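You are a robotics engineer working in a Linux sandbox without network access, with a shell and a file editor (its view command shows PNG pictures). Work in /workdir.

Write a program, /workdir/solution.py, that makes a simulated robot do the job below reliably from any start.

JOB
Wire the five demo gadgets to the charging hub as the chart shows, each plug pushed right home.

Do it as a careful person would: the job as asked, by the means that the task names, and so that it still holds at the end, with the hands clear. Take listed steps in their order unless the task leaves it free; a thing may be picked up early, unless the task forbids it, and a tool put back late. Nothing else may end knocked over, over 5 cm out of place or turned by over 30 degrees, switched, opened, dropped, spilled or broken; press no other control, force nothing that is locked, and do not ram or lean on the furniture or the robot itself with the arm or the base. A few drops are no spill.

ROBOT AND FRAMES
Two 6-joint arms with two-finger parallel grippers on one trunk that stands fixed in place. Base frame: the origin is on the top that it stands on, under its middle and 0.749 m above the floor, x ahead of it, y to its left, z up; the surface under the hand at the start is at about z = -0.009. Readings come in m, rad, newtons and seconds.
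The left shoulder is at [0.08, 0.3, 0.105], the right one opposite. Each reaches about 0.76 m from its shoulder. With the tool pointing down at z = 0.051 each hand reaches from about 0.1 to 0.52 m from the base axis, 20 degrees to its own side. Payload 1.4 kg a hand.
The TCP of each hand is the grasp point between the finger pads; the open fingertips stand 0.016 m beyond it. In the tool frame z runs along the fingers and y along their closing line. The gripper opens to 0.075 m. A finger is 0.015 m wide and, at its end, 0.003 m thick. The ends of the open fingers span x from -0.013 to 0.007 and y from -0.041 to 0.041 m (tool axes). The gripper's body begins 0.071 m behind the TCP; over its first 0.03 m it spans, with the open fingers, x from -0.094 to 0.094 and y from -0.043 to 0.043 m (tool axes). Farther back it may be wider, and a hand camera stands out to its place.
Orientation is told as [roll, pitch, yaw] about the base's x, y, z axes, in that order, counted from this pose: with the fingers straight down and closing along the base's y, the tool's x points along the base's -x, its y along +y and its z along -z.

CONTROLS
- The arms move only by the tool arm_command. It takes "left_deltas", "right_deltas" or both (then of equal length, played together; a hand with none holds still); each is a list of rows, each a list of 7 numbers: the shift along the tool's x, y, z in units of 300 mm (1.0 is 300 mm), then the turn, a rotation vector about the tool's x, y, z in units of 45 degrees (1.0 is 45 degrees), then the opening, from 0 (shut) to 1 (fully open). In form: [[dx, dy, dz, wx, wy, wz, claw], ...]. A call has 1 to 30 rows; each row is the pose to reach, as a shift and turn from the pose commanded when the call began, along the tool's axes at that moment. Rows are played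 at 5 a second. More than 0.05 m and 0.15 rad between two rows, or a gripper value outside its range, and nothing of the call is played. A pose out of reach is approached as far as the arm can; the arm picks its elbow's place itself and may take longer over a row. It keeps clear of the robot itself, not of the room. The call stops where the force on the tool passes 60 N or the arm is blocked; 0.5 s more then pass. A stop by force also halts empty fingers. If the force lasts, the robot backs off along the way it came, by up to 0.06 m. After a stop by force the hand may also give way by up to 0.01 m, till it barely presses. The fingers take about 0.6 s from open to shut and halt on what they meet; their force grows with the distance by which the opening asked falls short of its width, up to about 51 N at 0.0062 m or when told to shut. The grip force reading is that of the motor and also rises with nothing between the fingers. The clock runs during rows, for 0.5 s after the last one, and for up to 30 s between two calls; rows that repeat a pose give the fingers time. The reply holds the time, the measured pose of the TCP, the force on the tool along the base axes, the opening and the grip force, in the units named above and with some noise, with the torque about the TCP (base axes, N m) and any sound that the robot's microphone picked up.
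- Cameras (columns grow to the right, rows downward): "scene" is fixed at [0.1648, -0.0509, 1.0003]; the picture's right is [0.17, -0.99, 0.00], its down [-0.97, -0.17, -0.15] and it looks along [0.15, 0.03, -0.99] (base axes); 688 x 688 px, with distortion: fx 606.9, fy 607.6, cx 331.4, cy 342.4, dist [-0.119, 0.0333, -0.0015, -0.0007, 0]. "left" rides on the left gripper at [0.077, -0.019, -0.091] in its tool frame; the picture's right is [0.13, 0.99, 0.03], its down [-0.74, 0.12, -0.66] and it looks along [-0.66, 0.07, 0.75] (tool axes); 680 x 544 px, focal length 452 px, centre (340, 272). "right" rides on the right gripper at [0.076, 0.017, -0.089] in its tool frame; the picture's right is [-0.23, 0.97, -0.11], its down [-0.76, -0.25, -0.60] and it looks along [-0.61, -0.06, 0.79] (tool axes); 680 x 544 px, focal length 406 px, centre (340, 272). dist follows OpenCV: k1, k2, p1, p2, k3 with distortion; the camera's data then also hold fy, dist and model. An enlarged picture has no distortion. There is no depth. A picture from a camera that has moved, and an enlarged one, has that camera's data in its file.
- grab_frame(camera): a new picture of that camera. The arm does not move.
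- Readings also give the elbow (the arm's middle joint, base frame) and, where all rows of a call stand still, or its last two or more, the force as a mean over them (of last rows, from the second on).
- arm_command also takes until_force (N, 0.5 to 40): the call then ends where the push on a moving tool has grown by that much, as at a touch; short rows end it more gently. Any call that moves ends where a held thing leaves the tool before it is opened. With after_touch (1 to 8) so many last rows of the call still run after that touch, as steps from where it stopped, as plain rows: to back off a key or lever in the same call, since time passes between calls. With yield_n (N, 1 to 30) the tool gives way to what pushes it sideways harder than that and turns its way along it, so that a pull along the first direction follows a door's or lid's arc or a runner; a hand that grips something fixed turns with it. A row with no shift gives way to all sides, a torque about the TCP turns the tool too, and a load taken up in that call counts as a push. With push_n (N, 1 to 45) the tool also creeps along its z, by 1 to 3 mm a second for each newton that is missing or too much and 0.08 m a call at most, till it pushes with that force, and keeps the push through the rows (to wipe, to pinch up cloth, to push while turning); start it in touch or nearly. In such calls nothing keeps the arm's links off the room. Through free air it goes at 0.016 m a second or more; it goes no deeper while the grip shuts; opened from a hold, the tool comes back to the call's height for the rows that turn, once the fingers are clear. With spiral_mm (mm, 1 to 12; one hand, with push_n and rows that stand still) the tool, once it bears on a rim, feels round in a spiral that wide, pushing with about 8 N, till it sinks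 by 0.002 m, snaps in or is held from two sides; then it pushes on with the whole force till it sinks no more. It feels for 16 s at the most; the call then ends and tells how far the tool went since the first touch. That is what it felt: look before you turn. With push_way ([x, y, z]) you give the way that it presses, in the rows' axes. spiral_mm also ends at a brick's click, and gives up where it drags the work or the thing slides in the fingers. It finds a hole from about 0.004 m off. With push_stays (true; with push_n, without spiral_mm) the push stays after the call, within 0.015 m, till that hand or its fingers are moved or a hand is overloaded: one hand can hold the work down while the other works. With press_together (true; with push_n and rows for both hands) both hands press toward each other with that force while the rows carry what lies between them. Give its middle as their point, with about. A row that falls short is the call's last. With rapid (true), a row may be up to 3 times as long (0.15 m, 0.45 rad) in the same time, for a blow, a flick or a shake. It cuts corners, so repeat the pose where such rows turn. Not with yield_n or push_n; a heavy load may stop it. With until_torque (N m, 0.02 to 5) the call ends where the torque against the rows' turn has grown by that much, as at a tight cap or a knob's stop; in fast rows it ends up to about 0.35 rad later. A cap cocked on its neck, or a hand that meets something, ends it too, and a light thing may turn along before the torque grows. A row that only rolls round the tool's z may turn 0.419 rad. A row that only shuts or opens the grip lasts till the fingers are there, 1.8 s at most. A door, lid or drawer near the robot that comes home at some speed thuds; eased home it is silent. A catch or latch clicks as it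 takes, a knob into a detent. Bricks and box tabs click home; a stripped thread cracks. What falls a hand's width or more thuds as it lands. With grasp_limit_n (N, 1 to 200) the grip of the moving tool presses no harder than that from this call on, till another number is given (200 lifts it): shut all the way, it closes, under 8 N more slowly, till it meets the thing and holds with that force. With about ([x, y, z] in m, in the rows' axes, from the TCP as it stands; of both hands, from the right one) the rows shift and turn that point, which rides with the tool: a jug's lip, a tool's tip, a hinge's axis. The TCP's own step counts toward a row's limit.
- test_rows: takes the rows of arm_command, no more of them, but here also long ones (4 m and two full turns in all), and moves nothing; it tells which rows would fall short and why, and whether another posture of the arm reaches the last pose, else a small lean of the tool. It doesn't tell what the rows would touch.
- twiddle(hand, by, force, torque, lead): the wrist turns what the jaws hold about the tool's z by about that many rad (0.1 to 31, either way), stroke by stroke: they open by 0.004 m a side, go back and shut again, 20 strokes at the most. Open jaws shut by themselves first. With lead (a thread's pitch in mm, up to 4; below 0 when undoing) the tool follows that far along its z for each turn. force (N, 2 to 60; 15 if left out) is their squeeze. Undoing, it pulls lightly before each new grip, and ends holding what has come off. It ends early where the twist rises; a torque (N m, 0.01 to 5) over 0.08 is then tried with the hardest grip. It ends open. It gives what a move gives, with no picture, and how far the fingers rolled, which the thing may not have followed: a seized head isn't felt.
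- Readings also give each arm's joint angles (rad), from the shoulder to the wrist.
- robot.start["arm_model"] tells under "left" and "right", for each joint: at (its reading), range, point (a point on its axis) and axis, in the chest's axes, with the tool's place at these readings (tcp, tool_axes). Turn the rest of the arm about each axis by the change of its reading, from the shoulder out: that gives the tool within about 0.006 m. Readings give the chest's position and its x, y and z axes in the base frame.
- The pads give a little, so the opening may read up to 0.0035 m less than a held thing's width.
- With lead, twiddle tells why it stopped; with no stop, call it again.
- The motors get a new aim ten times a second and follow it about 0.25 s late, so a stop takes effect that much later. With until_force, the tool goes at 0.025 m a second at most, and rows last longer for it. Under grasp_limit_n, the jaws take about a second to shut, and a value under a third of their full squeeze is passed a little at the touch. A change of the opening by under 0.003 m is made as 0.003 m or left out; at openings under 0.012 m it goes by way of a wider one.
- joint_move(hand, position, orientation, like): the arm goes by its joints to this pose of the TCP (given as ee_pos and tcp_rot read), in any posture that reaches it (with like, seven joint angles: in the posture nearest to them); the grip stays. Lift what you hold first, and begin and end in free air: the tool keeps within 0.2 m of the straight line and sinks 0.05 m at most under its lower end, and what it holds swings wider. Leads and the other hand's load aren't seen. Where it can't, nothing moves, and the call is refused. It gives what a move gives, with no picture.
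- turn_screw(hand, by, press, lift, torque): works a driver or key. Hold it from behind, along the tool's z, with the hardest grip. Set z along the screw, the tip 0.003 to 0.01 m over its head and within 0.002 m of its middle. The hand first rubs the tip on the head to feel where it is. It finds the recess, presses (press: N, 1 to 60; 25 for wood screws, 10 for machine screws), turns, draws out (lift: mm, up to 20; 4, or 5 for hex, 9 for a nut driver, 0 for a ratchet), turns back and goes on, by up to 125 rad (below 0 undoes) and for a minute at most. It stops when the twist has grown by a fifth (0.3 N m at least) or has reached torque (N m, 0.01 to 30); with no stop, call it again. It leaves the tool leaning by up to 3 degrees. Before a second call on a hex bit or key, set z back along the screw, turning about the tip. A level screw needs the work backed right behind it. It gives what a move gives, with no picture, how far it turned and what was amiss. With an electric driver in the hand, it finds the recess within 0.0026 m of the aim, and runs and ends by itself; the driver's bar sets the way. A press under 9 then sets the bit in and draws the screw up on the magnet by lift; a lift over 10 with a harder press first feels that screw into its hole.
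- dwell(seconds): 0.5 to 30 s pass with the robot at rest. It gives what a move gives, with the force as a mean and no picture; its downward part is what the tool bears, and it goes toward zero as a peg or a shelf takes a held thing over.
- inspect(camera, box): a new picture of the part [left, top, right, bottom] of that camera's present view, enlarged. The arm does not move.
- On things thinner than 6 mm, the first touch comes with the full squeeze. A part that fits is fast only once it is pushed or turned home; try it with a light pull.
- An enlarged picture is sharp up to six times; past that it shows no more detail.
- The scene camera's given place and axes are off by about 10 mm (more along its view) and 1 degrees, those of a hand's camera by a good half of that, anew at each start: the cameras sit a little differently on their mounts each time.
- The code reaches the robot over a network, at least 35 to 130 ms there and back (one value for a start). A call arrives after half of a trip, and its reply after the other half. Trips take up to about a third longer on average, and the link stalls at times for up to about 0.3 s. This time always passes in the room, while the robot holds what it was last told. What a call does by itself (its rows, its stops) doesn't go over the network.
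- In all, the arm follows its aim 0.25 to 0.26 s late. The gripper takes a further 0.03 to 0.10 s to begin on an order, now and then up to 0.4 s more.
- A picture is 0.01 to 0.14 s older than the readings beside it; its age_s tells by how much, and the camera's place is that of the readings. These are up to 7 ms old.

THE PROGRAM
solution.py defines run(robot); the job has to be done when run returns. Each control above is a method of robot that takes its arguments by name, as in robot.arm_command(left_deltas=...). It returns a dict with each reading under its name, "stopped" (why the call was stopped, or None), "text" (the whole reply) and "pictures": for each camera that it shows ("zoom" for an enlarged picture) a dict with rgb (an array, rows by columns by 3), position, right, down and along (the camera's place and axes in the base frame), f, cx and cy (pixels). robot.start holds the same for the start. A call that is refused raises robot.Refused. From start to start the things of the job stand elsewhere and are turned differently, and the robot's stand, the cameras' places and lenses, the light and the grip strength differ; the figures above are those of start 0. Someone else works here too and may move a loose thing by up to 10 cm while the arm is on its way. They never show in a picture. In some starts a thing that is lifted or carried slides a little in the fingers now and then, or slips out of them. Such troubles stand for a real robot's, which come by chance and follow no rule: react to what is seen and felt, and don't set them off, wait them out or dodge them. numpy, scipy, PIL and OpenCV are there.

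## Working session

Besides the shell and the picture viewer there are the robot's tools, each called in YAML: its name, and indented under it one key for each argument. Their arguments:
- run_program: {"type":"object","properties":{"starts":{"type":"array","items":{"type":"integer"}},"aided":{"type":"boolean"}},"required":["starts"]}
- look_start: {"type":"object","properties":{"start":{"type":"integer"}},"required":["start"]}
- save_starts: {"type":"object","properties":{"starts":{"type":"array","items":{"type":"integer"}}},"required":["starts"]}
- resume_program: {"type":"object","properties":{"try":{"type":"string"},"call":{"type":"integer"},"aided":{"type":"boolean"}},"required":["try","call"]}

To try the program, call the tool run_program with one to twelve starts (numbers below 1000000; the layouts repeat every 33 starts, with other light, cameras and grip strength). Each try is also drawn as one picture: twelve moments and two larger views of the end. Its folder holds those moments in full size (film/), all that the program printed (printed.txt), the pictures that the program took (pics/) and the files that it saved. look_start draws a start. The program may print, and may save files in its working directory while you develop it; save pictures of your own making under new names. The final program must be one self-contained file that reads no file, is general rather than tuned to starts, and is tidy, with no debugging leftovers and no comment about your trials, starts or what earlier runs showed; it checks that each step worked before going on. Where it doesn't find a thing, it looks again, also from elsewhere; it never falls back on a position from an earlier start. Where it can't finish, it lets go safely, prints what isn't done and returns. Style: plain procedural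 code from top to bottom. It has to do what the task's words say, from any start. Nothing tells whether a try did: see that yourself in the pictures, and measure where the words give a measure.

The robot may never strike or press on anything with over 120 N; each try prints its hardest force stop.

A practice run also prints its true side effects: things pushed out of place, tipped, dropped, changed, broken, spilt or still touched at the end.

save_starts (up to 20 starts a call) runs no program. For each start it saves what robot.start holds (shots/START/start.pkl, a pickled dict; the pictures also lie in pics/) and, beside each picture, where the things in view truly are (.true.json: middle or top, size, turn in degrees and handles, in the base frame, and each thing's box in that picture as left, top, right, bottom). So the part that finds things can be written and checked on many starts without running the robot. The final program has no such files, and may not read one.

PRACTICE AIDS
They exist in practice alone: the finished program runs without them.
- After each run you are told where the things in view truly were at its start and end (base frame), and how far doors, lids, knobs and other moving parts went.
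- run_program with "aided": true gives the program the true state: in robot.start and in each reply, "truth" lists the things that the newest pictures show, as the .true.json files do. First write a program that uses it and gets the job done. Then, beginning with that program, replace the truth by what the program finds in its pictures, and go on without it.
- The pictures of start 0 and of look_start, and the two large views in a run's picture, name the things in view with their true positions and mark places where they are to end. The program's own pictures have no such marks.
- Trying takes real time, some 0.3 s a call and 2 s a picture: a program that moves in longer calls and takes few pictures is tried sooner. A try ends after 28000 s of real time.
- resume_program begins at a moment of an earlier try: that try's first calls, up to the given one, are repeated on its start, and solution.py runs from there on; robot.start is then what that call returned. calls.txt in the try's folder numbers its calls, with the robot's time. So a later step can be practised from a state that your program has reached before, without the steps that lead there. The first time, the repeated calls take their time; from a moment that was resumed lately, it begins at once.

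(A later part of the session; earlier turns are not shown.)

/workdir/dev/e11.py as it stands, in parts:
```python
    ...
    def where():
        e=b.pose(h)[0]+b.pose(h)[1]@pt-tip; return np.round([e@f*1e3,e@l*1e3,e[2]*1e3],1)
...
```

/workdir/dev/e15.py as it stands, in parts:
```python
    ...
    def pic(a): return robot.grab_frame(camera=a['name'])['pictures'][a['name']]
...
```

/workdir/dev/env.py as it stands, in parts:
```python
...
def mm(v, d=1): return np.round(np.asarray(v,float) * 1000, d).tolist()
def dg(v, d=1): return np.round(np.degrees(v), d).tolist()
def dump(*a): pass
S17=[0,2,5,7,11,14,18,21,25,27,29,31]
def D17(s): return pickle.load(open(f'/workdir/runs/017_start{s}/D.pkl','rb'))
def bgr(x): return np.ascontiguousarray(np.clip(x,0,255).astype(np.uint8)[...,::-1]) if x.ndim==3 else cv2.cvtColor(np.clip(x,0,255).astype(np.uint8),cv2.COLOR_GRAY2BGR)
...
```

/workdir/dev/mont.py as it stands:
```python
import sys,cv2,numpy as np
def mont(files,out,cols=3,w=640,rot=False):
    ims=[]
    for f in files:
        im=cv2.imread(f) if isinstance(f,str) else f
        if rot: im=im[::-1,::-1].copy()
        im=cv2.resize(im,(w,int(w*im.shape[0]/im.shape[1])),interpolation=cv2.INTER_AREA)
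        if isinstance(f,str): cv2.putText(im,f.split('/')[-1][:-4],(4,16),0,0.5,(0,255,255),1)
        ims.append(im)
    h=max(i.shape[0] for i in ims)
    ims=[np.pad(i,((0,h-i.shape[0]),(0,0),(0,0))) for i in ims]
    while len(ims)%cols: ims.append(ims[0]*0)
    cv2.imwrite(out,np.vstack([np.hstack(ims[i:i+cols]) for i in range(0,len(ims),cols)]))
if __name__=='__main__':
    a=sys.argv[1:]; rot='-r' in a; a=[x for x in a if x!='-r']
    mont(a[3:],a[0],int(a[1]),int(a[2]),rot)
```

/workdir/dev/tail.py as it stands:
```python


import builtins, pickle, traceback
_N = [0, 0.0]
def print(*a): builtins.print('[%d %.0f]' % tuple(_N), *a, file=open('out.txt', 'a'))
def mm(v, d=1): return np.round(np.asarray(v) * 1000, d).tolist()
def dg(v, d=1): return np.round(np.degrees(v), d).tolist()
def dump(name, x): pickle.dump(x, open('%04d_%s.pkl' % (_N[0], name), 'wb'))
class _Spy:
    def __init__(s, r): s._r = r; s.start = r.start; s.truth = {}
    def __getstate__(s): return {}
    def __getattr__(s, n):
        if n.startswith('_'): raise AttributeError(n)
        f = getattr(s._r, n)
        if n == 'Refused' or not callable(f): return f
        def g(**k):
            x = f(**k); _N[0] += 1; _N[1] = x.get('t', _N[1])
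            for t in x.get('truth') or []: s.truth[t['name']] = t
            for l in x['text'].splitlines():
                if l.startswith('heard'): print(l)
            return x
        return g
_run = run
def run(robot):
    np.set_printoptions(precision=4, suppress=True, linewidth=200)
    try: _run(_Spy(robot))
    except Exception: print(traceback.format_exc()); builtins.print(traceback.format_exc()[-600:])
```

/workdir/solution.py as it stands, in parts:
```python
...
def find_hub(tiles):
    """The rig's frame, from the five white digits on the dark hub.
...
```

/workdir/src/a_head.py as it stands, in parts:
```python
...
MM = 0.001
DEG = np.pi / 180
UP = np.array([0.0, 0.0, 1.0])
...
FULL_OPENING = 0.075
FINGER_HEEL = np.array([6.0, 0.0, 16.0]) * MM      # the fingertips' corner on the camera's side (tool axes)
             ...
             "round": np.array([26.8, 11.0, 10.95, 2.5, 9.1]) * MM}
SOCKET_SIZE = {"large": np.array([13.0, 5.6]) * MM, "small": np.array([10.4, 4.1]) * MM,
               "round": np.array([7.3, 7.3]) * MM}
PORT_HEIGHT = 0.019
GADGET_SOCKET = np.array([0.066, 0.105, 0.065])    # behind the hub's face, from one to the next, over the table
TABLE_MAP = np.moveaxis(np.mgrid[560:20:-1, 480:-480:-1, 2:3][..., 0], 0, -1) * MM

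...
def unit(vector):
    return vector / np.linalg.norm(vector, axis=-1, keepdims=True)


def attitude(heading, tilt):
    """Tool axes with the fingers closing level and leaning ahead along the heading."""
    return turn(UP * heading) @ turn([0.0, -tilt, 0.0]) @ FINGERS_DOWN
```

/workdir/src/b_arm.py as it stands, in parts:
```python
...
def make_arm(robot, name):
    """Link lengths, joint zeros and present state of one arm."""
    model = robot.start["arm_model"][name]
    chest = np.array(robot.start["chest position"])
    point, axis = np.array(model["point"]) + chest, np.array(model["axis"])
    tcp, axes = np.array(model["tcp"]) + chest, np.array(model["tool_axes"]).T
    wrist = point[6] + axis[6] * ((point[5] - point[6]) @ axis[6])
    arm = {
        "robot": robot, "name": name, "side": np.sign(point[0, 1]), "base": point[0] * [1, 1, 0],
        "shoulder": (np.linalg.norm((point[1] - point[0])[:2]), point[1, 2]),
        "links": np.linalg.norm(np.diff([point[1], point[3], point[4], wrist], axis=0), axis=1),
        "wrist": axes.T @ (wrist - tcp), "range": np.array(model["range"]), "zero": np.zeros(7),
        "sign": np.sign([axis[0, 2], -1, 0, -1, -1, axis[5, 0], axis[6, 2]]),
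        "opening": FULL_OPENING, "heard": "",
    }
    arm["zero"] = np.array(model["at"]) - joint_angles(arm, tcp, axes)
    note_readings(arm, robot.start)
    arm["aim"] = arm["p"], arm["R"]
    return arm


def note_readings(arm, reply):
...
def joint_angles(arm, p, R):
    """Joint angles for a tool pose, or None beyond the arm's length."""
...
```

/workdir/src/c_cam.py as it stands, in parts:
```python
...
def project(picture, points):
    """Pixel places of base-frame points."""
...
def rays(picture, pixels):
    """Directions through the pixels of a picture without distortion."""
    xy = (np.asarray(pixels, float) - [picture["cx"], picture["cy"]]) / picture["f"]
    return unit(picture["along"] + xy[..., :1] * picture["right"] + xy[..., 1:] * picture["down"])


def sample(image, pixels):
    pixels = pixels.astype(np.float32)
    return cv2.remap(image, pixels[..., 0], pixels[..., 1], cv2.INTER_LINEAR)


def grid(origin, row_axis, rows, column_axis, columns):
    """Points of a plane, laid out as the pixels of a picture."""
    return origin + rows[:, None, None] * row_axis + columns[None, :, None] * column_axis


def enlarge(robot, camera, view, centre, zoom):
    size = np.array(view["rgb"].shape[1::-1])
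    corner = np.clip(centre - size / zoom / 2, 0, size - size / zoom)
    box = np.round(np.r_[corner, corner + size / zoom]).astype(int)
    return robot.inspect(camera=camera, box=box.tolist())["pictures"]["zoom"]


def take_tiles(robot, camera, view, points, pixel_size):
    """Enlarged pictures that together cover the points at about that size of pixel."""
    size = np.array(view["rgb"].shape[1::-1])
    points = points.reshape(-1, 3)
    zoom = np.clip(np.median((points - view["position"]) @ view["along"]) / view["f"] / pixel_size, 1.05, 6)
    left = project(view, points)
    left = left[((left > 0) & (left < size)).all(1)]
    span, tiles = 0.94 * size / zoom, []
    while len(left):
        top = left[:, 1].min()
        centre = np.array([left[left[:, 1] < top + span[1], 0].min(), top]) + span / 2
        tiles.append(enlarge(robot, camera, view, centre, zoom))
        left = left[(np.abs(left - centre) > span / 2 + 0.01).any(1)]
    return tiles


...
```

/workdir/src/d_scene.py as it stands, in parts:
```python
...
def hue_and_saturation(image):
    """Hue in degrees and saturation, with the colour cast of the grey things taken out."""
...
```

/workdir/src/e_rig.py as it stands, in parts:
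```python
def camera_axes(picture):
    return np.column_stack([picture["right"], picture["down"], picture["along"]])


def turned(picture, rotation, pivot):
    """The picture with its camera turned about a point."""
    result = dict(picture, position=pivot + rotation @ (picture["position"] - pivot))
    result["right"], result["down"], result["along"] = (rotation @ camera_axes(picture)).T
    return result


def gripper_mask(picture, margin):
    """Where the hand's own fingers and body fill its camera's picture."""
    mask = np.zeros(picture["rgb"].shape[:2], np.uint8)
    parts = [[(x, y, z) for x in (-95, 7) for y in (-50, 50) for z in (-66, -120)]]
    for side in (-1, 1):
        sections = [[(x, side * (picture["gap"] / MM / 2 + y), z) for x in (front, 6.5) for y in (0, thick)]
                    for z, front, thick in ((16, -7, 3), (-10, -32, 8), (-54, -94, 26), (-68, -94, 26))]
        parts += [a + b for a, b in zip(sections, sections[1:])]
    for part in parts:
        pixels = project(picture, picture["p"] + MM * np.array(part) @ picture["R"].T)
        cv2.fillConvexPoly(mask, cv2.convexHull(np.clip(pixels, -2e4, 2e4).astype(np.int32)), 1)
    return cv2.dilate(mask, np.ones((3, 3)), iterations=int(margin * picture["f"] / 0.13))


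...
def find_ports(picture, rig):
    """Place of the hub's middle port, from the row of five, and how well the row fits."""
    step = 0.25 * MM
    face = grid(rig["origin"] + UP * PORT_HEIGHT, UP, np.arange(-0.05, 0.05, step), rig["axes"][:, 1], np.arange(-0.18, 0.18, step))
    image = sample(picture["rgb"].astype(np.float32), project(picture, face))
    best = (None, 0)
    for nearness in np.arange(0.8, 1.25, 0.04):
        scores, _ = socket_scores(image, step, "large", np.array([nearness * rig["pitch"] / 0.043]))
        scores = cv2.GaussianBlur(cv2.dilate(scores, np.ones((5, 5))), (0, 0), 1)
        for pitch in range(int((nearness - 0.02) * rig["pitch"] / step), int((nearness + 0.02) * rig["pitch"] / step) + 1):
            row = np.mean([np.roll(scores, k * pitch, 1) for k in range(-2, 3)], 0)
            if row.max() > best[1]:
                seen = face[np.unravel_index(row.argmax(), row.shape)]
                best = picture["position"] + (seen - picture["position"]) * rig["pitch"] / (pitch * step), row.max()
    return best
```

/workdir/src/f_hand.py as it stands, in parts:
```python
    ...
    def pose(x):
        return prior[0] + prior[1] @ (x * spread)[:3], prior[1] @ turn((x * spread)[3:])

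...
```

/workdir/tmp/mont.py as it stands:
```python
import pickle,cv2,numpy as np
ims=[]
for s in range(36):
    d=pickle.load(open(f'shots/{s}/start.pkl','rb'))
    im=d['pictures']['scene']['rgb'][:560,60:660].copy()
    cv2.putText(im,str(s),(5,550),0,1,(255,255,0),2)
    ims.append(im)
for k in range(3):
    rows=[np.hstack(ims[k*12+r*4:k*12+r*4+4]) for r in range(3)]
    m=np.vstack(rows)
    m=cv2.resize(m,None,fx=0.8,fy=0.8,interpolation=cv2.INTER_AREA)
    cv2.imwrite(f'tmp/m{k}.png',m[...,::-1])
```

```bash
cd /workdir && cat dev/e11.py; echo ------; cat dev/e10.py; echo -----; cat dev/e9.py | head -50; python3 - <<'E'
import pickle,json
d=pickle.load(open('shots/0/start.pkl','rb'))
print(d.keys()); print({k:(v if k!='rgb' else v.shape) for k,v in d['pictures']['left'].items()})
t=json.load(open('shots/0/pics/000_scene.true.json')) if __import__('os').path.exists('shots/0/pics/000_scene.true.json') else None
print(str(t)[:1500])
E
ls shots/0 shots/0/pics
```

```text
K=np.array([80,80,1,80,10,10,10.])
def run(robot):
    b=setup(robot); h='right'; b.claw[h]=0; g=b.G[h]
    R=Rrpy([0,-np.radians(36.5),np.radians(10.5)]); f,l=hd(np.radians(10.5)); Z=[265,205,385,301]; up=np.array([0,0,1.])
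    R_=Rrpy([0,-np.radians(33.5),np.radians(10)])
    pt=TIP+R_.T@(f*0.028+[0,0,0.001])
    tip=np.array([.3585,-.0348,.0307])+R_@pt-l*0.0075+[0,0,0.0005]+f*0.001
    P=tip-R@pt
    def where():
        e=b.pose(h)[0]+b.pose(h)[1]@pt-tip; return np.round([e@f*1e3,e@l*1e3,e[2]*1e3],1)
    def qf(Q,F):
        q=joint_angles(g,Q+b.off,R); return q+jac(g,q,pt)[:3].T@F/K
    def T(): 
        t=tr(b.pic(h,'',Z),'blue large plug')[0]; return t['centre'],t['yaw'],t['tilt']
    for dy,dz in ((0,0),(2,0),(-2,0),(1,1),(1,-1),(0,2),(0,-2),(3,0)):
        Q=P+(l*dy+up*dz)/1000
        fine(b,h,Q-f*0.004,R,n=3); w0=where()
        play(b,h,[tool_pose(g,qf(Q+f*s/1000,f*0)+DB*a) for s,a in ((-3,1),(-2,-1),(-1,1),(-.5,-.9),(0,.8),(0,-.7),(.5,.5),(.5,-.3),(.5,0))]); w1=where(); t1=T()
        play(b,h,[tool_pose(g,qf(Q+f*0.002,f*F)) for F in (.5,1,1.5,2,2)]); w2=where()
        play(b,h,[tool_pose(g,qf(Q+f*0.002,f*2+l*F)) for F in (.5,1,0,-1,0,1.0,1.5,0,-1,-1.5,0,0)]); w3=where()
        play(b,h,[tool_pose(g,qf(Q+f*0.002,f*2+l*F)) for F in (1,2,2,0,-1,-2,-2,0,0)]); w4=where()
        print((dy,dz),w0,w1,t1,w2,w3,w4,T())
        play(b,h,[tool_pose(g,qf(Q-f*s,f*F)) for s,F in ((0,1),(0,0),(.002,0),(.004,0),(.006,0))])
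        for F in (1,2,3):
            if where()[0]>0: play(b,h,[tool_pose(g,qf(Q-f*.006,-f*F))]); print('  pulled',F,where())
    Q=P+l*0.0025
    fine(b,h,Q-f*0.002,R,n=3); print(where())
    play(b,h,[b.cmd[h]]*2,push_n=14,spiral_mm=4,push_way=[float(x) for x in R.T@f]); print(where(),T(),b.last['text'])
    b.save()
------
K=np.array([80,80,1,80,10,10,10.])
def run(robot):
    b=setup(robot); h='right'; b.claw[h]=0; g=b.G[h]
    R=Rrpy([0,-np.radians(36.5),np.radians(10.5)]); f,l=hd(np.radians(10.5)); Z=[265,205,385,301]; up=np.array([0,0,1.])
    R_=Rrpy([0,-np.radians(33.5),np.radians(10)])
    pt=TIP+R_.T@(f*0.028+[0,0,0.001])
    tip=np.array([.3585,-.0348,.0307])+R_@pt-l*0.0053+[0,0,-0.0008]
    P=tip-R@pt
    def where():
        e=b.pose(h)[0]+b.pose(h)[1]@pt-tip; return np.round([e@f*1e3,e@l*1e3,e[2]*1e3],1)
    def push(Q,F,n=4):
        q=joint_angles(g,Q+b.off,R); qc=q+jac(g,q,pt)[:3].T@(f*F)/K
        q0=joint_angles(g,*b.cmd[h])
        play(b,h,[tool_pose(g,q0+(qc-q0)*min(1,(i+1)/n)+DB*0.9*(-1)**i*(i<n+2)) for i in range(n+3)])
    for dy,dz in ((0,0),(-1,0),(1,0),(-2,0),(0,1),(0,-1),(0,2),(0,-2),(0,-3)):
        Q=P+(l*dy+up*dz)/1000
        fine(b,h,Q-f*0.004,R,n=3); w0=where()
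        push(Q+f*0.001,0.3,6); w1=where(); b.pic(h,'',Z)
        push(Q+f*0.003,2.5); w2=where()
        print((dy,dz),w0,w1,w2,tr(b.pic(h,'',Z),'blue large plug'))
        if w2[0]>3 and not hasattr(b,'done'):
            b.done=1
            for F in (4,6,8,11,14,18,0,-2,-4,-7,-10,-14):
                push(Q+f*where()[0]/1000,F); print('   F',F,where(),b.last[h+'_contact_force'],[x for x in b.last['text'].split('\n') if x.split(':')[0][:4] not in('left','righ','ches','t')],tr(b.pic(h,'',Z),'blue large plug'))
                if where()[0]<2: break
        push(Q-f*0.006,-1 if where()[0]>0 else 0)
    b.save()
-----
def run(robot):
    b=setup(robot); h='right'; b.claw[h]=0; g=b.G[h]
    RL=Rrpy([0,-np.radians(35),np.radians(-70)])
    b.move('left',[0.30,0.2,0.1],RL); b.move('left',[0.335,0.07,0.04],RL); b.show('left')
    c=b.pic('left')['pictures']['left']
    zoomat(b,'left',c,[0.38,-0.04,0.01],160)
    b.pic('right','',[265,205,385,301])
    b.save()
dict_keys(['stopped', 'text', 't', 'left_ee_pos', 'left_tcp_rot', 'left_contact_force', 'left_torque', 'left_gripper_width', 'left_finger_force', 'left_joint angles', 'left_elbow', 'right_ee_pos', 'right_tcp_rot', 'right_contact_force', 'right_torque', 'right_gripper_width', 'right_finger_force', 'right_joint angles', 'right_elbow', 'chest position', 'chest axes', 'pictures', 'arm_model'])
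{'position': array([0.3225, 0.2758, 0.2094]), 'right': array([-0.1309,  0.9909, -0.03  ]), 'down': array([0.7504, 0.1189, 0.6502]), 'along': array([ 0.6478,  0.0627, -0.7591]), 'f': 451.9, 'cx': 340.0, 'cy': 272.0, 'age_s': 0.049, 'rgb': (544, 680, 3)}
{'time_s': 0.0, 'things': [{'name': 'yellow lead', 'centre': [0.343, 0.026, -0.004], 'corners': [[0.335, -0.123, -0.003], [0.335, -0.123, -0.003], [0.349, 0.174, -0.004], [0.349, 0.174, -0.004]], 'top_z': 0.001, 'box': [222, 307, 395, 345]}, {'name': 'yellow large plug', 'centre': [0.343, 0.194, -0.005], 'size': [0.015, 0.008, 0.043], 'yaw': 17.0, 'tilt': 87, 'foot_top_z': [-0.009, 0.0], 'box': [197, 306, 222, 316]}, {'name': 'yellow round plug', 'centre': [0.333, -0.146, -0.003], 'size': [0.011, 0.011, 0.048], 'yaw': 174.0, 'tilt': 90, 'foot_top_z': [-0.009, 0.002], 'box': [395, 342, 423, 353]}, {'name': 'red lead', 'centre': [0.172, 0.006, -0.007], 'corners': [[0.124, 0.138, -0.005], [0.186, -0.14, -0.005], [0.186, -0.14, -0.005], [0.124, 0.138, -0.005]], 'top_z': -0.005, 'box': [219, 416, 392, 447]}, {'name': 'red large plug', 'centre': [0.109, 0.152, -0.005], 'size': [0.015, 0.008, 0.043], 'yaw': 47.0, 'tilt': 90, 'foot_top_z': [-0.009, -0.001], 'box': [197, 445, 220, 464]}, {'name': 'red small plug', 'centre': [0.19, -0.16, -0.005], 'size': [0.013, 0.008, 0.044], 'yaw': -168.0, 'tilt': 90, 'foot_top_z': [-0.009, -0.001], 'box': [392, 430, 419, 439]}, {'name': 'green lead', 'centre': [0.374, -0.079, -0.007], 'corners': [[0.392, -0.228, -0.003], [0.392, -0.228, -0.003], [0.357, 0.07, -0.005], [0.357, 0.07, -0.005]], 'top_z': -0.003, 'box': [284, 314, 462, 323]}, {'name': 'green large plug', 'centre': [0.354, 0.091, -0.005], 'size': [0.015, 0.008, 0.043], 'yaw': 7.0, 'tilt'
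shots/0:
pics
start.pkl

shots/0/pics:
000_left.json
000_left.png
000_left.true.json
000_right.json
000_right.png
000_right.true.json
000_scene.json
000_scene.png
000_scene.true.json
```

```bash
cd /workdir && cat > tmp/c.py <<'E'
exec(open('/workdir/dev/env.py').read())
class Rb: start=pickle.load(open('shots/0/start.pkl','rb'))
arm=make_arm(Rb,'right')
D=pickle.load(open('runs/016_start0/D.pkl','rb'))
q0=None
for i,(tag,cmd,last) in enumerate(D):
    note_readings(arm,last); qc=joint_angles(arm,*cmd); q=np.array(last['right_joint angles']); q2=joint_angles(arm,arm['p'],arm['R'])
    if q0 is None: q0=q
    if tag=='S' and i%3: continue
    if 6<i<16 or 22<i<32: continue
    J=[0,1,3,4,5,6]
    print(tag,mm(arm['p']-cmd[0]),'lag',mm((qc-q)[J],0),'q',mm((q-q0)[J],0))
print(json.load(open('runs/015_start0/pics/038_zoom.json')))
E
python3 tmp/c.py | tr -d ',' | sed 's/\.0 / /g'
```

```text
A [-0.7 0.6 0.6] lag [2 -1 5 -6 9 5.0] q [0 0 0 0 0 0.0]
B [-1 -0.8 0.7] lag [-3 13 -12 7 -4 -6.0] q [-36 1 -57 26 -2 -32.0]
A [0 0.2 0.5] lag [4 -2 7 -6 9 7.0] q [-2 1 -2 0 0 -2.0]
B [-1 -0.8 0.4] lag [-3 11 -12 7 -4 -5.0] q [-36 3 -57 26 -2 -33.0]
A [0.2 0.1 0.4] lag [5 -2 7 -6 9 9.0] q [-3 1 -2 0 0 -4.0]
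B [-0.8 -0.7 0.6] lag [-3 11 -12 7 -4 -5.0] q [-36 3 -57 26 -2 -33.0]
A [-0.4 0.6 0.3] lag [4 -2 7 -4 9 5.0] q [-2 1 -2 -2 0 0.0]
A1 [0.3 0.1 0.2] lag [5 -2 7 -6 8 7.0] q [-3 1 -2 0 1 -2.0]
B1 [-1.2 -0.7 0.4] lag [-3 11 -10 5 -2 -3.0] q [-36 3 -59 28 -4 -35.0]
A1 [0 -0.2 0.1] lag [5 -2 5 -6 9 7.0] q [-3 1 0 0 0 -2.0]
B1 [-0.3 -0.9 -0.2] lag [1 11 -13 11 -2 -1.0] q [-40 3 -56 22 -4 -37.0]
A1 [0.2 -0.2 0.1] lag [5 -2 7 -6 9 7.0] q [-3 1 -2 0 0 -2.0]
B1 [-0.3 -0.8 0.5] lag [1 11 -12 9 -0 -1.0] q [-40 3 -57 24 -6 -37.0]
A1 [-0.4 0.1 -0.7] lag [4 -2 3 -2 9 5.0] q [-2 1 2 -4 0 0.0]
S [-1 -1.1 -0.8] lag [-2 12 -14 9 -2 -4.0] q [-38 3 -56 24 -4 -35.0]
S [-1.4 -0.7 -0.2] lag [-2 10 -13 8 -3 -4.0] q [-38 5 -59 26 -4 -35.0]
S [-1.7 -0.7 -0.5] lag [-3 10 -14 9 -3 -5.0] q [-38 5 -59 26 -4 -35.0]
S [-2 -0.7 -0.8] lag [-4 11 -16 10 -3 -6.0] q [-38 5 -59 26 -4 -35.0]
S [-0.8 -0.5 0.0] lag [-1 9 -12 9 -4 -5.0] q [-42 7 -64 28 -4 -37.0]
S [-1.1 -0.5 -0.3] lag [-2 9 -14 9 -4 -6.0] q [-42 7 -64 28 -4 -37.0]
S [-1.4 -0.5 -0.6] lag [-2 10 -15 10 -4 -7.0] q [-42 7 -64 28 -4 -37.0]
S [-1.7 -0.5 -0.9] lag [-3 10 -17 11 -4 -7.0] q [-42 7 -64 28 -4 -37.0]
S [-1.9 -1.2 -1.2] lag [-4 11 -17 9 -5 -6.0] q [-42 7 -66 31 -4 -39.0]
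S [-2 -1.3 -2.1] lag [-4 10 -18 10 -5 -7.0] q [-43 8 -66 31 -4 -39.0]
S [-2.3 -1.3 -2.4] lag [-5 10 -20 10 -5 -8.0] q [-43 8 -66 31 -4 -39.0]
S [-1.6 -0.9 -1.0] lag [-3 11 -16 9 -4 -8.0] q [-45 8 -71 33 -6 -40.0]
S [-1.8 -0.9 -1.4] lag [-4 9 -16 10 -4 -8.0] q [-45 10 -73 33 -6 -40.0]
L [-1.9 -1.6 -2.3] lag [-3 11 -20 13 -5 -6.0] q [-49 10 -75 33 -6 -46.0]
L [-1.7 -0.9 -1.2] lag [-5 12 -18 13 -5 -7.0] q [-50 10 -82 36 -7 -47.0]
L [-2.5 -0.6 -2.2] lag [-7 11 -24 16 -6 -10.0] q [-50 12 -82 36 -7 -47.0]
L [-1.9 -0.5 -2.1] lag [-4 10 -20 14 -5 -7.0] q [-56 15 -91 40 -9 -53.0]
L [-1.6 -1 -2.5] lag [-4 9 -22 15 -4 -6.0] q [-59 17 -94 42 -11 -56.0]
L [-1 -1 -2.0] lag [-1 9 -21 17 -5 -5.0] q [-64 19 -101 43 -11 -60.0]
L [-1.4 -0.4 -1.9] lag [-5 10 -21 18 -6 -8.0] q [-63 19 -106 45 -11 -60.0]
L [-1.6 -0.8 -1.7] lag [-4 10 -20 15 -5 -7.0] q [-66 21 -113 50 -13 -63.0]
L [-1.1 -1.4 -1.6] lag [-2 11 -21 16 -5 -6.0] q [-71 21 -117 52 -14 -67.0]
L [-1.7 -1 -2.5] lag [-4 12 -23 19 -6 -8.0] q [-71 22 -120 52 -14 -67.0]
L [-1.5 -1.5 -2.3] lag [-3 11 -24 17 -5 -6.0] q [-75 24 -125 57 -16 -72.0]
L [-1.3 -1 -2.1] lag [-2 11 -23 18 -4 -5.0] q [-78 26 -132 59 -18 -75.0]
L [-1.1 -1.1 -1.8] lag [-3 11 -21 15 -5 -4.0] q [-80 28 -139 64 -18 -79.0]
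L [-1.7 -1.5 -2.5] lag [-3 11 -23 16 -4 -4.0] q [-82 29 -143 66 -20 -81.0]
L [-1.7 -0.9 -2.1] lag [-4 11 -23 17 -5 -6.0] q [-84 31 -148 68 -20 -82.0]
L [-1.4 -1.7 -1.9] lag [-1 13 -24 17 -5 -5.0] q [-89 31 -153 71 -21 -86.0]
L [-1.3 -0.6 -1.2] lag [-2 10 -19 16 -4 -5.0] q [-91 35 -164 75 -23 -88.0]
L [-1.6 -1.3 -2.2] lag [-3 12 -24 19 -5 -6.0] q [-92 35 -164 75 -23 -89.0]
L [-1.1 -1.3 -1.9] lag [-2 14 -25 20 -4 -5.0] q [-96 35 -169 76 -25 -93.0]
L [-1.2 -1.5 -2.3] lag [-2 13 -26 21 -3 -5.0] q [-98 38 -174 78 -27 -95.0]
{'position': [0.2453 -0.0473 0.0579] 'right': [-0.0526 0.9722 0.2281] 'down': [0.2914 -0.2035 0.9347] 'along': [0.9552 0.1156 -0.2725] 'f': 2298 'cx': 425 'cy': 379.7 'age_s': 0.037}
```

```bash
cd /workdir && cat > tmp/c.py <<'E'
exec(open('/workdir/dev/env.py').read())
rows=[]
for s in range(40):
    class Rb: start=pickle.load(open(f'shots/{s}/start.pkl','rb'))
    for n in('left','right'):
        a=make_arm(Rb,n); pic=Rb.start['pictures'][n]
        e=(pic['position']-a['p'])@a['R']; u=project(pic,a['p']+a['R']@FINGER_HEEL)
        d=FINGER_HEEL-e
        rows.append([*e*1000,*u,pic['f'],np.degrees(np.arctan2(d[2],-d[0])),np.degrees(np.arctan(272/pic['f'])+np.arctan((u[1]-272)/pic['f'])),np.degrees(np.arcsin(pic['down']@a['R'][:,1])),*pic['rgb'].shape[:2]])
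r=np.array(rows); print('ex ey ez u v f heelang room roll'); 
for q in(0,10,50,90,100): print(np.round(np.percentile(r,q,axis=0)))
ims=[]
for s in S17:
    D=D17(s)
    for n in('left','right'): ims.append(bgr(D['survey',n][0]['rgb']))
mont(ims,'tmp/a.png',6,320,True)
E
python3 tmp/c.py
```

```text
ex ey ez u v f heelang room roll
[ 71. -24. -95. 292. 173. 401.  53.  18. -15. 544. 680.]
[ 74. -21. -94. 305. 193. 409.  54.  20. -12. 544. 680.]
[ 79.  -1. -92. 335. 220. 449.  56.  25.  -0. 544. 680.]
[ 84.  19. -89. 371. 254. 491.  57.  29.  13. 544. 680.]
[ 85.  22. -88. 397. 268. 505.  58.  32.  14. 544. 680.]
```

View /workdir/tmp/a.png

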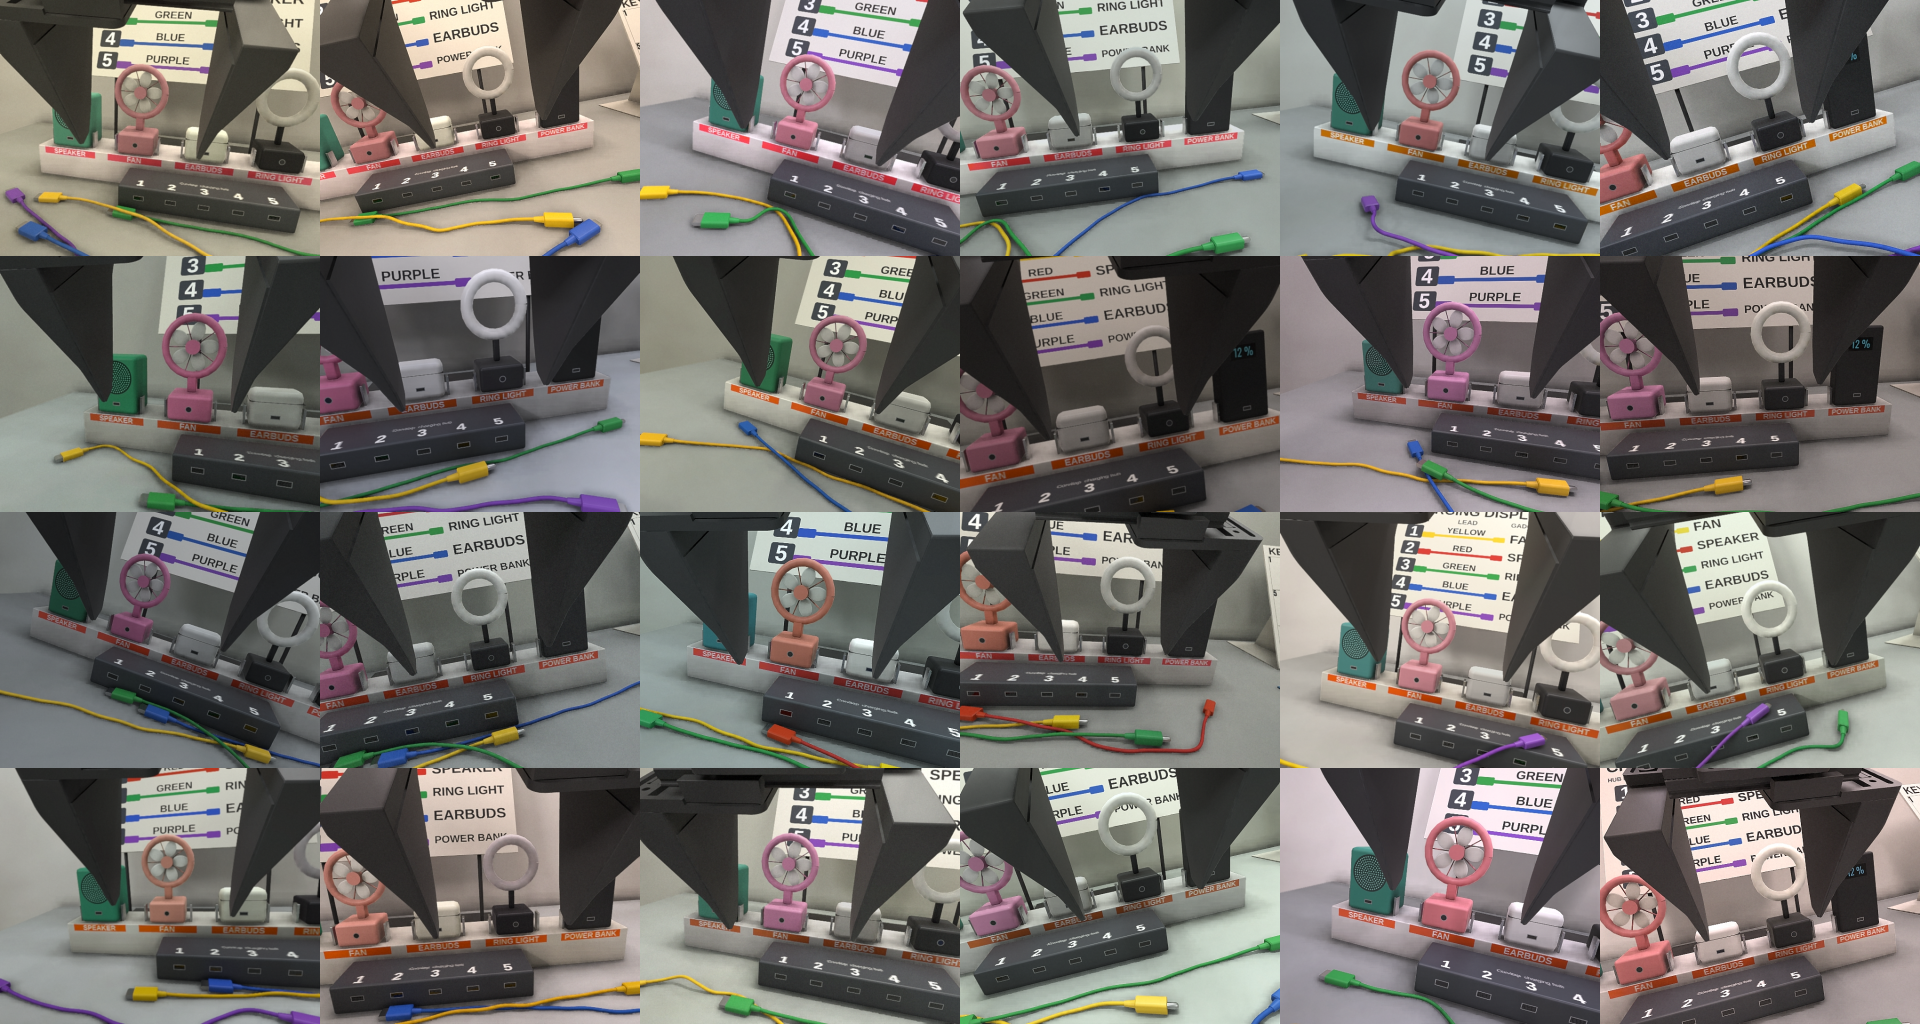

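```bash
cd /workdir && python3 - <<'E'
import re
def sub(f,a,b):
    s=open(f).read(); assert a in s,(f,a); open(f,'w').write(s.replace(a,b,1))
sub('src/a_head.py','''SOCKET_SIZE = {"large": np.array([13.0, 5.6]) * MM, "small": np.array([10.4, 4.1]) * MM,
               "round": np.array([7.3, 7.3]) * MM}''','''SOCKET_SIZE = {"large": np.array([13.0, 5.6]) * MM, "small": np.array([9.5, 3.7]) * MM,
               "round": np.array([6.7, 6.7]) * MM}''')
open('src/a_head.py','a').write('''

def chain(first, second):
    """Product of two poses, each a place and a rotation."""
    return first[0] + first[1] @ second[0], first[1] @ second[1]


def inverse(pose):
    return -pose[1].T @ pose[0], pose[1].T
''')
s=open('src/e_rig.py').read()
i=s.index('def gripper_mask'); open('src/e_rig.py','w').write("# ---------------------------------------------------------------- hub and gadgets, seen from a hand\n\n"+s[i:])
sub('src/c_cam.py','def enlarge(','''def camera_axes(picture):
    return np.column_stack([picture["right"], picture["down"], picture["along"]])


def moved(picture, pose):
    """The picture with its camera carried along by a pose."""
    position, axes = chain(pose, (picture["position"], camera_axes(picture)))
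    return dict(picture, position=position, right=axes[:, 0], down=axes[:, 1], along=axes[:, 2])


def enlarge(''')
sub('src/c_cam.py','def take_tiles(','''def look(arm, target=None, zoom=1):
    """A picture from the hand, with the hand's pose (p, R) and its camera's place both corrected."""
    robot, name, mount = arm["robot"], arm["name"], arm["camera"]
    correction = arm["lean"] @ arm["camera shift"], arm["lean"]
    if target is None:
        picture = robot.grab_frame(camera=name)["pictures"][name]
    else:
        view = moved(mount, chain((arm["p"], arm["R"]), correction))
        picture = enlarge(robot, name, view, project(view, target), zoom)
    tool = chain((picture["position"], camera_axes(picture)), inverse((mount["position"], camera_axes(mount))))
    picture = moved(moved(picture, inverse(tool)), chain(tool, correction))
    return dict(picture, p=tool[0], R=tool[1] @ arm["lean"], gap=arm["gap"])


def take_tiles(''')
sub('src/b_arm.py','''"opening": FULL_OPENING, "heard": "",''','''"opening": FULL_OPENING, "heard": "", "lean": np.eye(3), "camera shift": np.zeros(3),''')
sub('src/b_arm.py','''    arm["aim"] = arm["p"], arm["R"]
    return arm''','''    arm["aim"] = arm["p"], arm["R"]
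    arm["camera"] = moved(robot.start["pictures"][name], inverse(arm["aim"]))
    return arm''')
sub('src/e_rig.py','''    best = (None, 0)
    for nearness''','''    unseen = ndimage.minimum_filter(image.max(2), (20, 50)) == 0
    best = (None, 0)
    for nearness''')
sub('src/e_rig.py','''        scores = cv2.GaussianBlur(cv2.dilate(scores, np.ones((5, 5))), (0, 0), 1)
''','''        scores = cv2.GaussianBlur(cv2.dilate(scores, np.ones((5, 5))), (0, 0), 1)
        scores[unseen] = 0.45
''')
E
cat > build.sh <<'E'
#!/bin/bash
# usage: build.sh [experiment]  -> dev build
python3 - "$@" <<'P'
import glob,sys
fs=sorted(glob.glob('/workdir/src/*.py'))+['/workdir/dev/'+x+'.py' for x in sys.argv[1:]]+['/workdir/dev/tail.py']
s='\n\n\n'.join(open(f).read().strip('\n') for f in fs)+'\n'
compile(s,'solution.py','exec'); open('/workdir/solution.py','w').write(s)
P
E
chmod +x build.sh
cat >> dev/env.py <<'E'
def sub(f,a,b):
    f='/workdir/src/'+f if '/' not in f else f
    s=open(f).read(); assert s.count(a)==1,(f,a,s.count(a)); open(f,'w').write(s.replace(a,b,1))
def arms0(s=0):
    class Rb: start=pickle.load(open(f'/workdir/shots/{s}/start.pkl','rb'))
    return [make_arm(Rb,n) for n in('left','right')]
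E
cat > tmp/c.py <<'E'
exec(open('/workdir/dev/env.py').read())
L,Rr=arms0()
print('rigs',[(mm(r['origin'][:2],0),dg(r['heading'],0)) for r in (find_hub(D17(s)['tiles']) for s in S17)])
def which(a,p,R):
    q=joint_angles(a,p,R)
    if q is None: return ' ---- '
    sp=np.minimum(q-a['range'][:,0],a['range'][:,1]-q); sp[2]=q[3]-a['zero'][3]-0.3
    return '%5.2f%s'%(sp.min(),'ysEenSr'[sp.argmin()])
for name,x,z,tilts in (('hub',0.33,0.025,(25,35,42)),('hub first',0.28,0.045,(25,35)),('hub carry',0.28,0.085,(25,35)),('gadget',0.42,0.07,(43,)),('gadget first',0.35,0.09,(43,)),('survey',0.27,0.09,(33,)),('survey2',0.3,0.12,(48,))):
    for t in tilts:
        print('%-12s'%name,t,*[which(L,np.array([x,y,z]),attitude(0,t*DEG)) for y in np.arange(-0.2,0.26,0.05)])
for p,h,t in (((0.3,0.17,0.3),-27,62),((0.27,0.18,0.28),-30,62),((0.24,0.2,0.28),-30,60)): print(which(L,np.array(p),attitude(h*DEG,t*DEG)))
E
python3 tmp/c.py
```

```text
rigs [([375.0, -9.0], 13.0), ([383.0, -128.0], -4.0), ([333.0, -71.0], -0.0), ([397.0, 21.0], 9.0), ([420.0, 19.0], -7.0), ([378.0, 20.0], 13.0), ([351.0, -18.0], -1.0), ([389.0, -21.0], 3.0), ([390.0, 33.0], -13.0), ([311.0, 20.0], -1.0), ([379.0, -26.0], 3.0), ([411.0, 70.0], -1.0)]
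hub          25  ----   0.19E  0.57n  0.71n  0.82n  0.90n  0.96e  0.83e  0.74e  0.68e
hub          35  ----   0.45E  0.74n  0.88n  0.99n  0.98e  0.81e  0.68e  0.58e  0.51e
hub          42 -0.08E  0.58E  0.87n  0.91S  0.94S  0.88e  0.71e  0.57e  0.46e  0.39e
hub first    25  ----   0.33n  0.52n  0.65n  0.74n  0.81n  0.86n  0.75e  0.65e  0.59e
hub first    35  ----   0.48n  0.65n  0.77n  0.87n  0.93e  0.76e  0.62e  0.51e  0.45e
hub carry    25  ----   0.09E  0.37n  0.50n  0.59n  0.65n  0.69n  0.72n  0.73n  0.73n
hub carry    35  ----   0.32n  0.50n  0.63n  0.71n  0.78n  0.83n  0.75e  0.65e  0.59e
gadget       43  ----  -0.00E  0.56E  0.87E  1.01S  1.06S  1.05e  0.93e  0.84e  0.79e
gadget first 43  ----   0.29E  0.66n  0.80n  0.91n  0.98S  0.92e  0.79e  0.70e  0.64e
survey       33  ----   0.26n  0.45n  0.57n  0.66n  0.72n  0.76n  0.78e  0.68e  0.62e
survey2      48  ----   0.39E  0.58n  0.71n  0.80n  0.84S  0.86e  0.73e  0.63e  0.57e
 0.74n
 0.72n
 0.58n
```

```bash
cd /workdir && cat > src/g_chart.py <<'E'
# ---------------------------------------------------------------- chart and labels

def word_shape(ink):
    """The lettering in a picture of ink strengths, stretched to a fixed size; None if there is none."""
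    ink = cv2.normalize(cv2.GaussianBlur(ink, (0, 0), 0.8), None, 0, 255, cv2.NORM_MINMAX).astype(np.uint8)
    labels = cv2.connectedComponents(cv2.threshold(ink, 0, 1, cv2.THRESH_OTSU)[1])[1]
    rim = np.r_[0, labels[0], labels[-1], labels[:, 0], labels[:, -1]]
    rows, columns = np.nonzero(~np.isin(labels, rim) & (np.bincount(labels.ravel())[labels] > 30))
    if len(rows) < 100:
        return None
    word = ink[rows.min():rows.max() + 1, columns.min():columns.max() + 1].astype(np.float32)
    word = cv2.GaussianBlur(cv2.resize(word, (160, 20), interpolation=cv2.INTER_AREA), (0, 0), 1.5)
    return unit((word - word.mean()).ravel())


def read_chart(picture, rig):
    """The hue of each row's lead and the gadget's name beside it, from the top down; None if it isn't all seen."""
    hue, saturation = hue_and_saturation(cv2.GaussianBlur(picture["rgb"], (0, 0), 1))
    count, labels, stats, _ = cv2.connectedComponentsWithStats((saturation > 0.3).astype(np.uint8))
    eye, bars = (picture["position"] - rig["origin"]) @ rig["axes"], []
    for label in 1 + np.flatnonzero(stats[1:, cv2.CC_STAT_AREA] > 300):
        pixels = np.argwhere(labels == label)[:, ::-1]
        middle = pixels.mean(0)
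        _, spread, (way, _) = np.linalg.svd(pixels - middle, full_matrices=False)
        ends = middle + np.outer(np.percentile((pixels - middle) @ way, [0.3, 99.7]), way)
        sight = rays(picture, ends) @ rig["axes"]
        hits = eye + sight * (CHART[0] - eye[0]) / np.maximum(sight[:, :1], 0.01)
        if spread[0] > 12 * spread[1] and np.ptp(hits[:, 1]) > 0.12:
            shade = np.angle(np.exp(1j * DEG * hue[labels == label]).mean()) / DEG
            bars.append((-hits[:, 2].mean(), shade, ends[np.argsort(-hits[:, 1])]))
    if len(bars) < 5:
        return None
    _, hues, ends = zip(*sorted(bars, key=lambda bar: bar[0])[:5])
    drawn = np.array([[x, 80.0 * row] for row in range(5) for x in (0.0, 400.0)])
    warp = cv2.findHomography(drawn, np.vstack(ends))[0]
    if warp is None or np.abs(cv2.perspectiveTransform(drawn[None], warp) - np.vstack(ends)).max() > 5:
        return None
    names = []
    for row in range(5):
        place = np.dstack(np.meshgrid(np.arange(408.0, 790), np.arange(-42.0, 32) + 80 * row))
        paper = sample(picture["rgb"].mean(2, dtype=np.float32), cv2.perspectiveTransform(place, warp))
        ink = 1 - (paper + 1) / (cv2.morphologyEx(paper, cv2.MORPH_CLOSE, np.ones((21, 21))) + 1)
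        names.append(word_shape(ink) if paper[:, :330].min() > 0 else None)
        picture.setdefault("dbg", []).append(paper)  # DEV
    return None if any(name is None for name in names) else (hues, np.array(names))


def read_label(picture, rig, socket):
    """The name on the coloured label under a gadget's socket."""
    step = 0.25 * MM
    face = grid(socket + rig["axes"] @ LABEL, -UP, np.arange(-0.012, 0.012, step),
                -rig["axes"][:, 1], np.arange(-0.05, 0.05, step))
    _, saturation = hue_and_saturation(picture["rgb"])
    pixels = project(picture, face)
    count, labels, stats, _ = cv2.connectedComponentsWithStats((sample(saturation, pixels) > 0.35).astype(np.uint8))
    if count < 2 or stats[1:, cv2.CC_STAT_WIDTH].max() * step < 0.06:
        return None
    corners = cv2.convexHull(cv2.findNonZero((labels == 1 + stats[1:, cv2.CC_STAT_WIDTH].argmax()).astype(np.uint8)))
    inside = cv2.erode(cv2.fillConvexPoly(np.zeros(labels.shape, np.uint8), corners, 1), np.ones((7, 7))) > 0
    paleness = sample(picture["rgb"].min(2).astype(np.float32), pixels)
    picture["dbg"] = paleness * inside  # DEV
    return word_shape(np.where(inside, paleness, np.percentile(paleness[inside], 30))) if inside.any() else None
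E
python3 - <<'E'
exec(open('/workdir/dev/env.py').read())
sub('a_head.py','TABLE_MAP =','''LABEL = np.array([-0.008, 0.0, -0.022])            # a gadget's label, from its socket
CHART = np.array([0.2, 0.0, 0.21])                 # where to look for the chart, from the hub
TABLE_MAP =''')
E
cat > tmp/c.py <<'E'
exec(open('/workdir/dev/env.py').read())
ims=[];ref=None;W=[]
for s in S17:
    D=D17(s); rig=find_hub(D['tiles']); r=read_chart(D['chart'],rig)
    if r:
        if ref is None: ref=r[1]
        C=r[1]@ref.T; print(s,np.round(r[0]),np.round(np.diag(C),2),np.round((C-np.eye(5)*9).max(),2))
    else: print(s,None)
    ims+=[bgr(D['chart']['rgb'])]+[bgr(np.vstack(D['chart'].get('dbg',[np.zeros((80,100))])))]
mont(ims,'tmp/a.png',8,220)
pickle.dump(ref,open('dev/ref.pkl','wb'))
E
python3 tmp/c.py
```

```text
0 [  51.    8.  139. -135.  -88.] [1. 1. 1. 1. 1.] 0.23
2 [  46.   -3.  131. -140.  -94.] [0.99 1.   0.99 0.99 0.98] 0.23
5 None
7 None
11 [  48.    4.  136. -135.  -90.] [1.   0.99 0.98 0.99 0.97] 0.24
14 [  52.   10.  143. -133.  -88.] [1.   0.99 0.99 0.99 0.99] 0.25
18 [  43.   -6.  127. -140.  -94.] [0.99 0.99 0.99 0.99 0.99] 0.26
21 [  49.    6.  138. -135.  -89.] [0.99 0.99 0.99 0.99 0.98] 0.24
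25 [  48.    2.  132. -137.  -91.] [0.99 0.99 0.99 1.   0.98] 0.23
27 [  48.    4.  134. -137.  -92.] [0.99 0.99 0.98 1.   0.99] 0.25
29 [  47.    1.  133. -138.  -91.] [1.   0.99 0.98 0.99 0.97] 0.24
31 [  48.    4.  134. -135.  -89.] [0.98 0.99 0.99 0.99 0.99] 0.24
```

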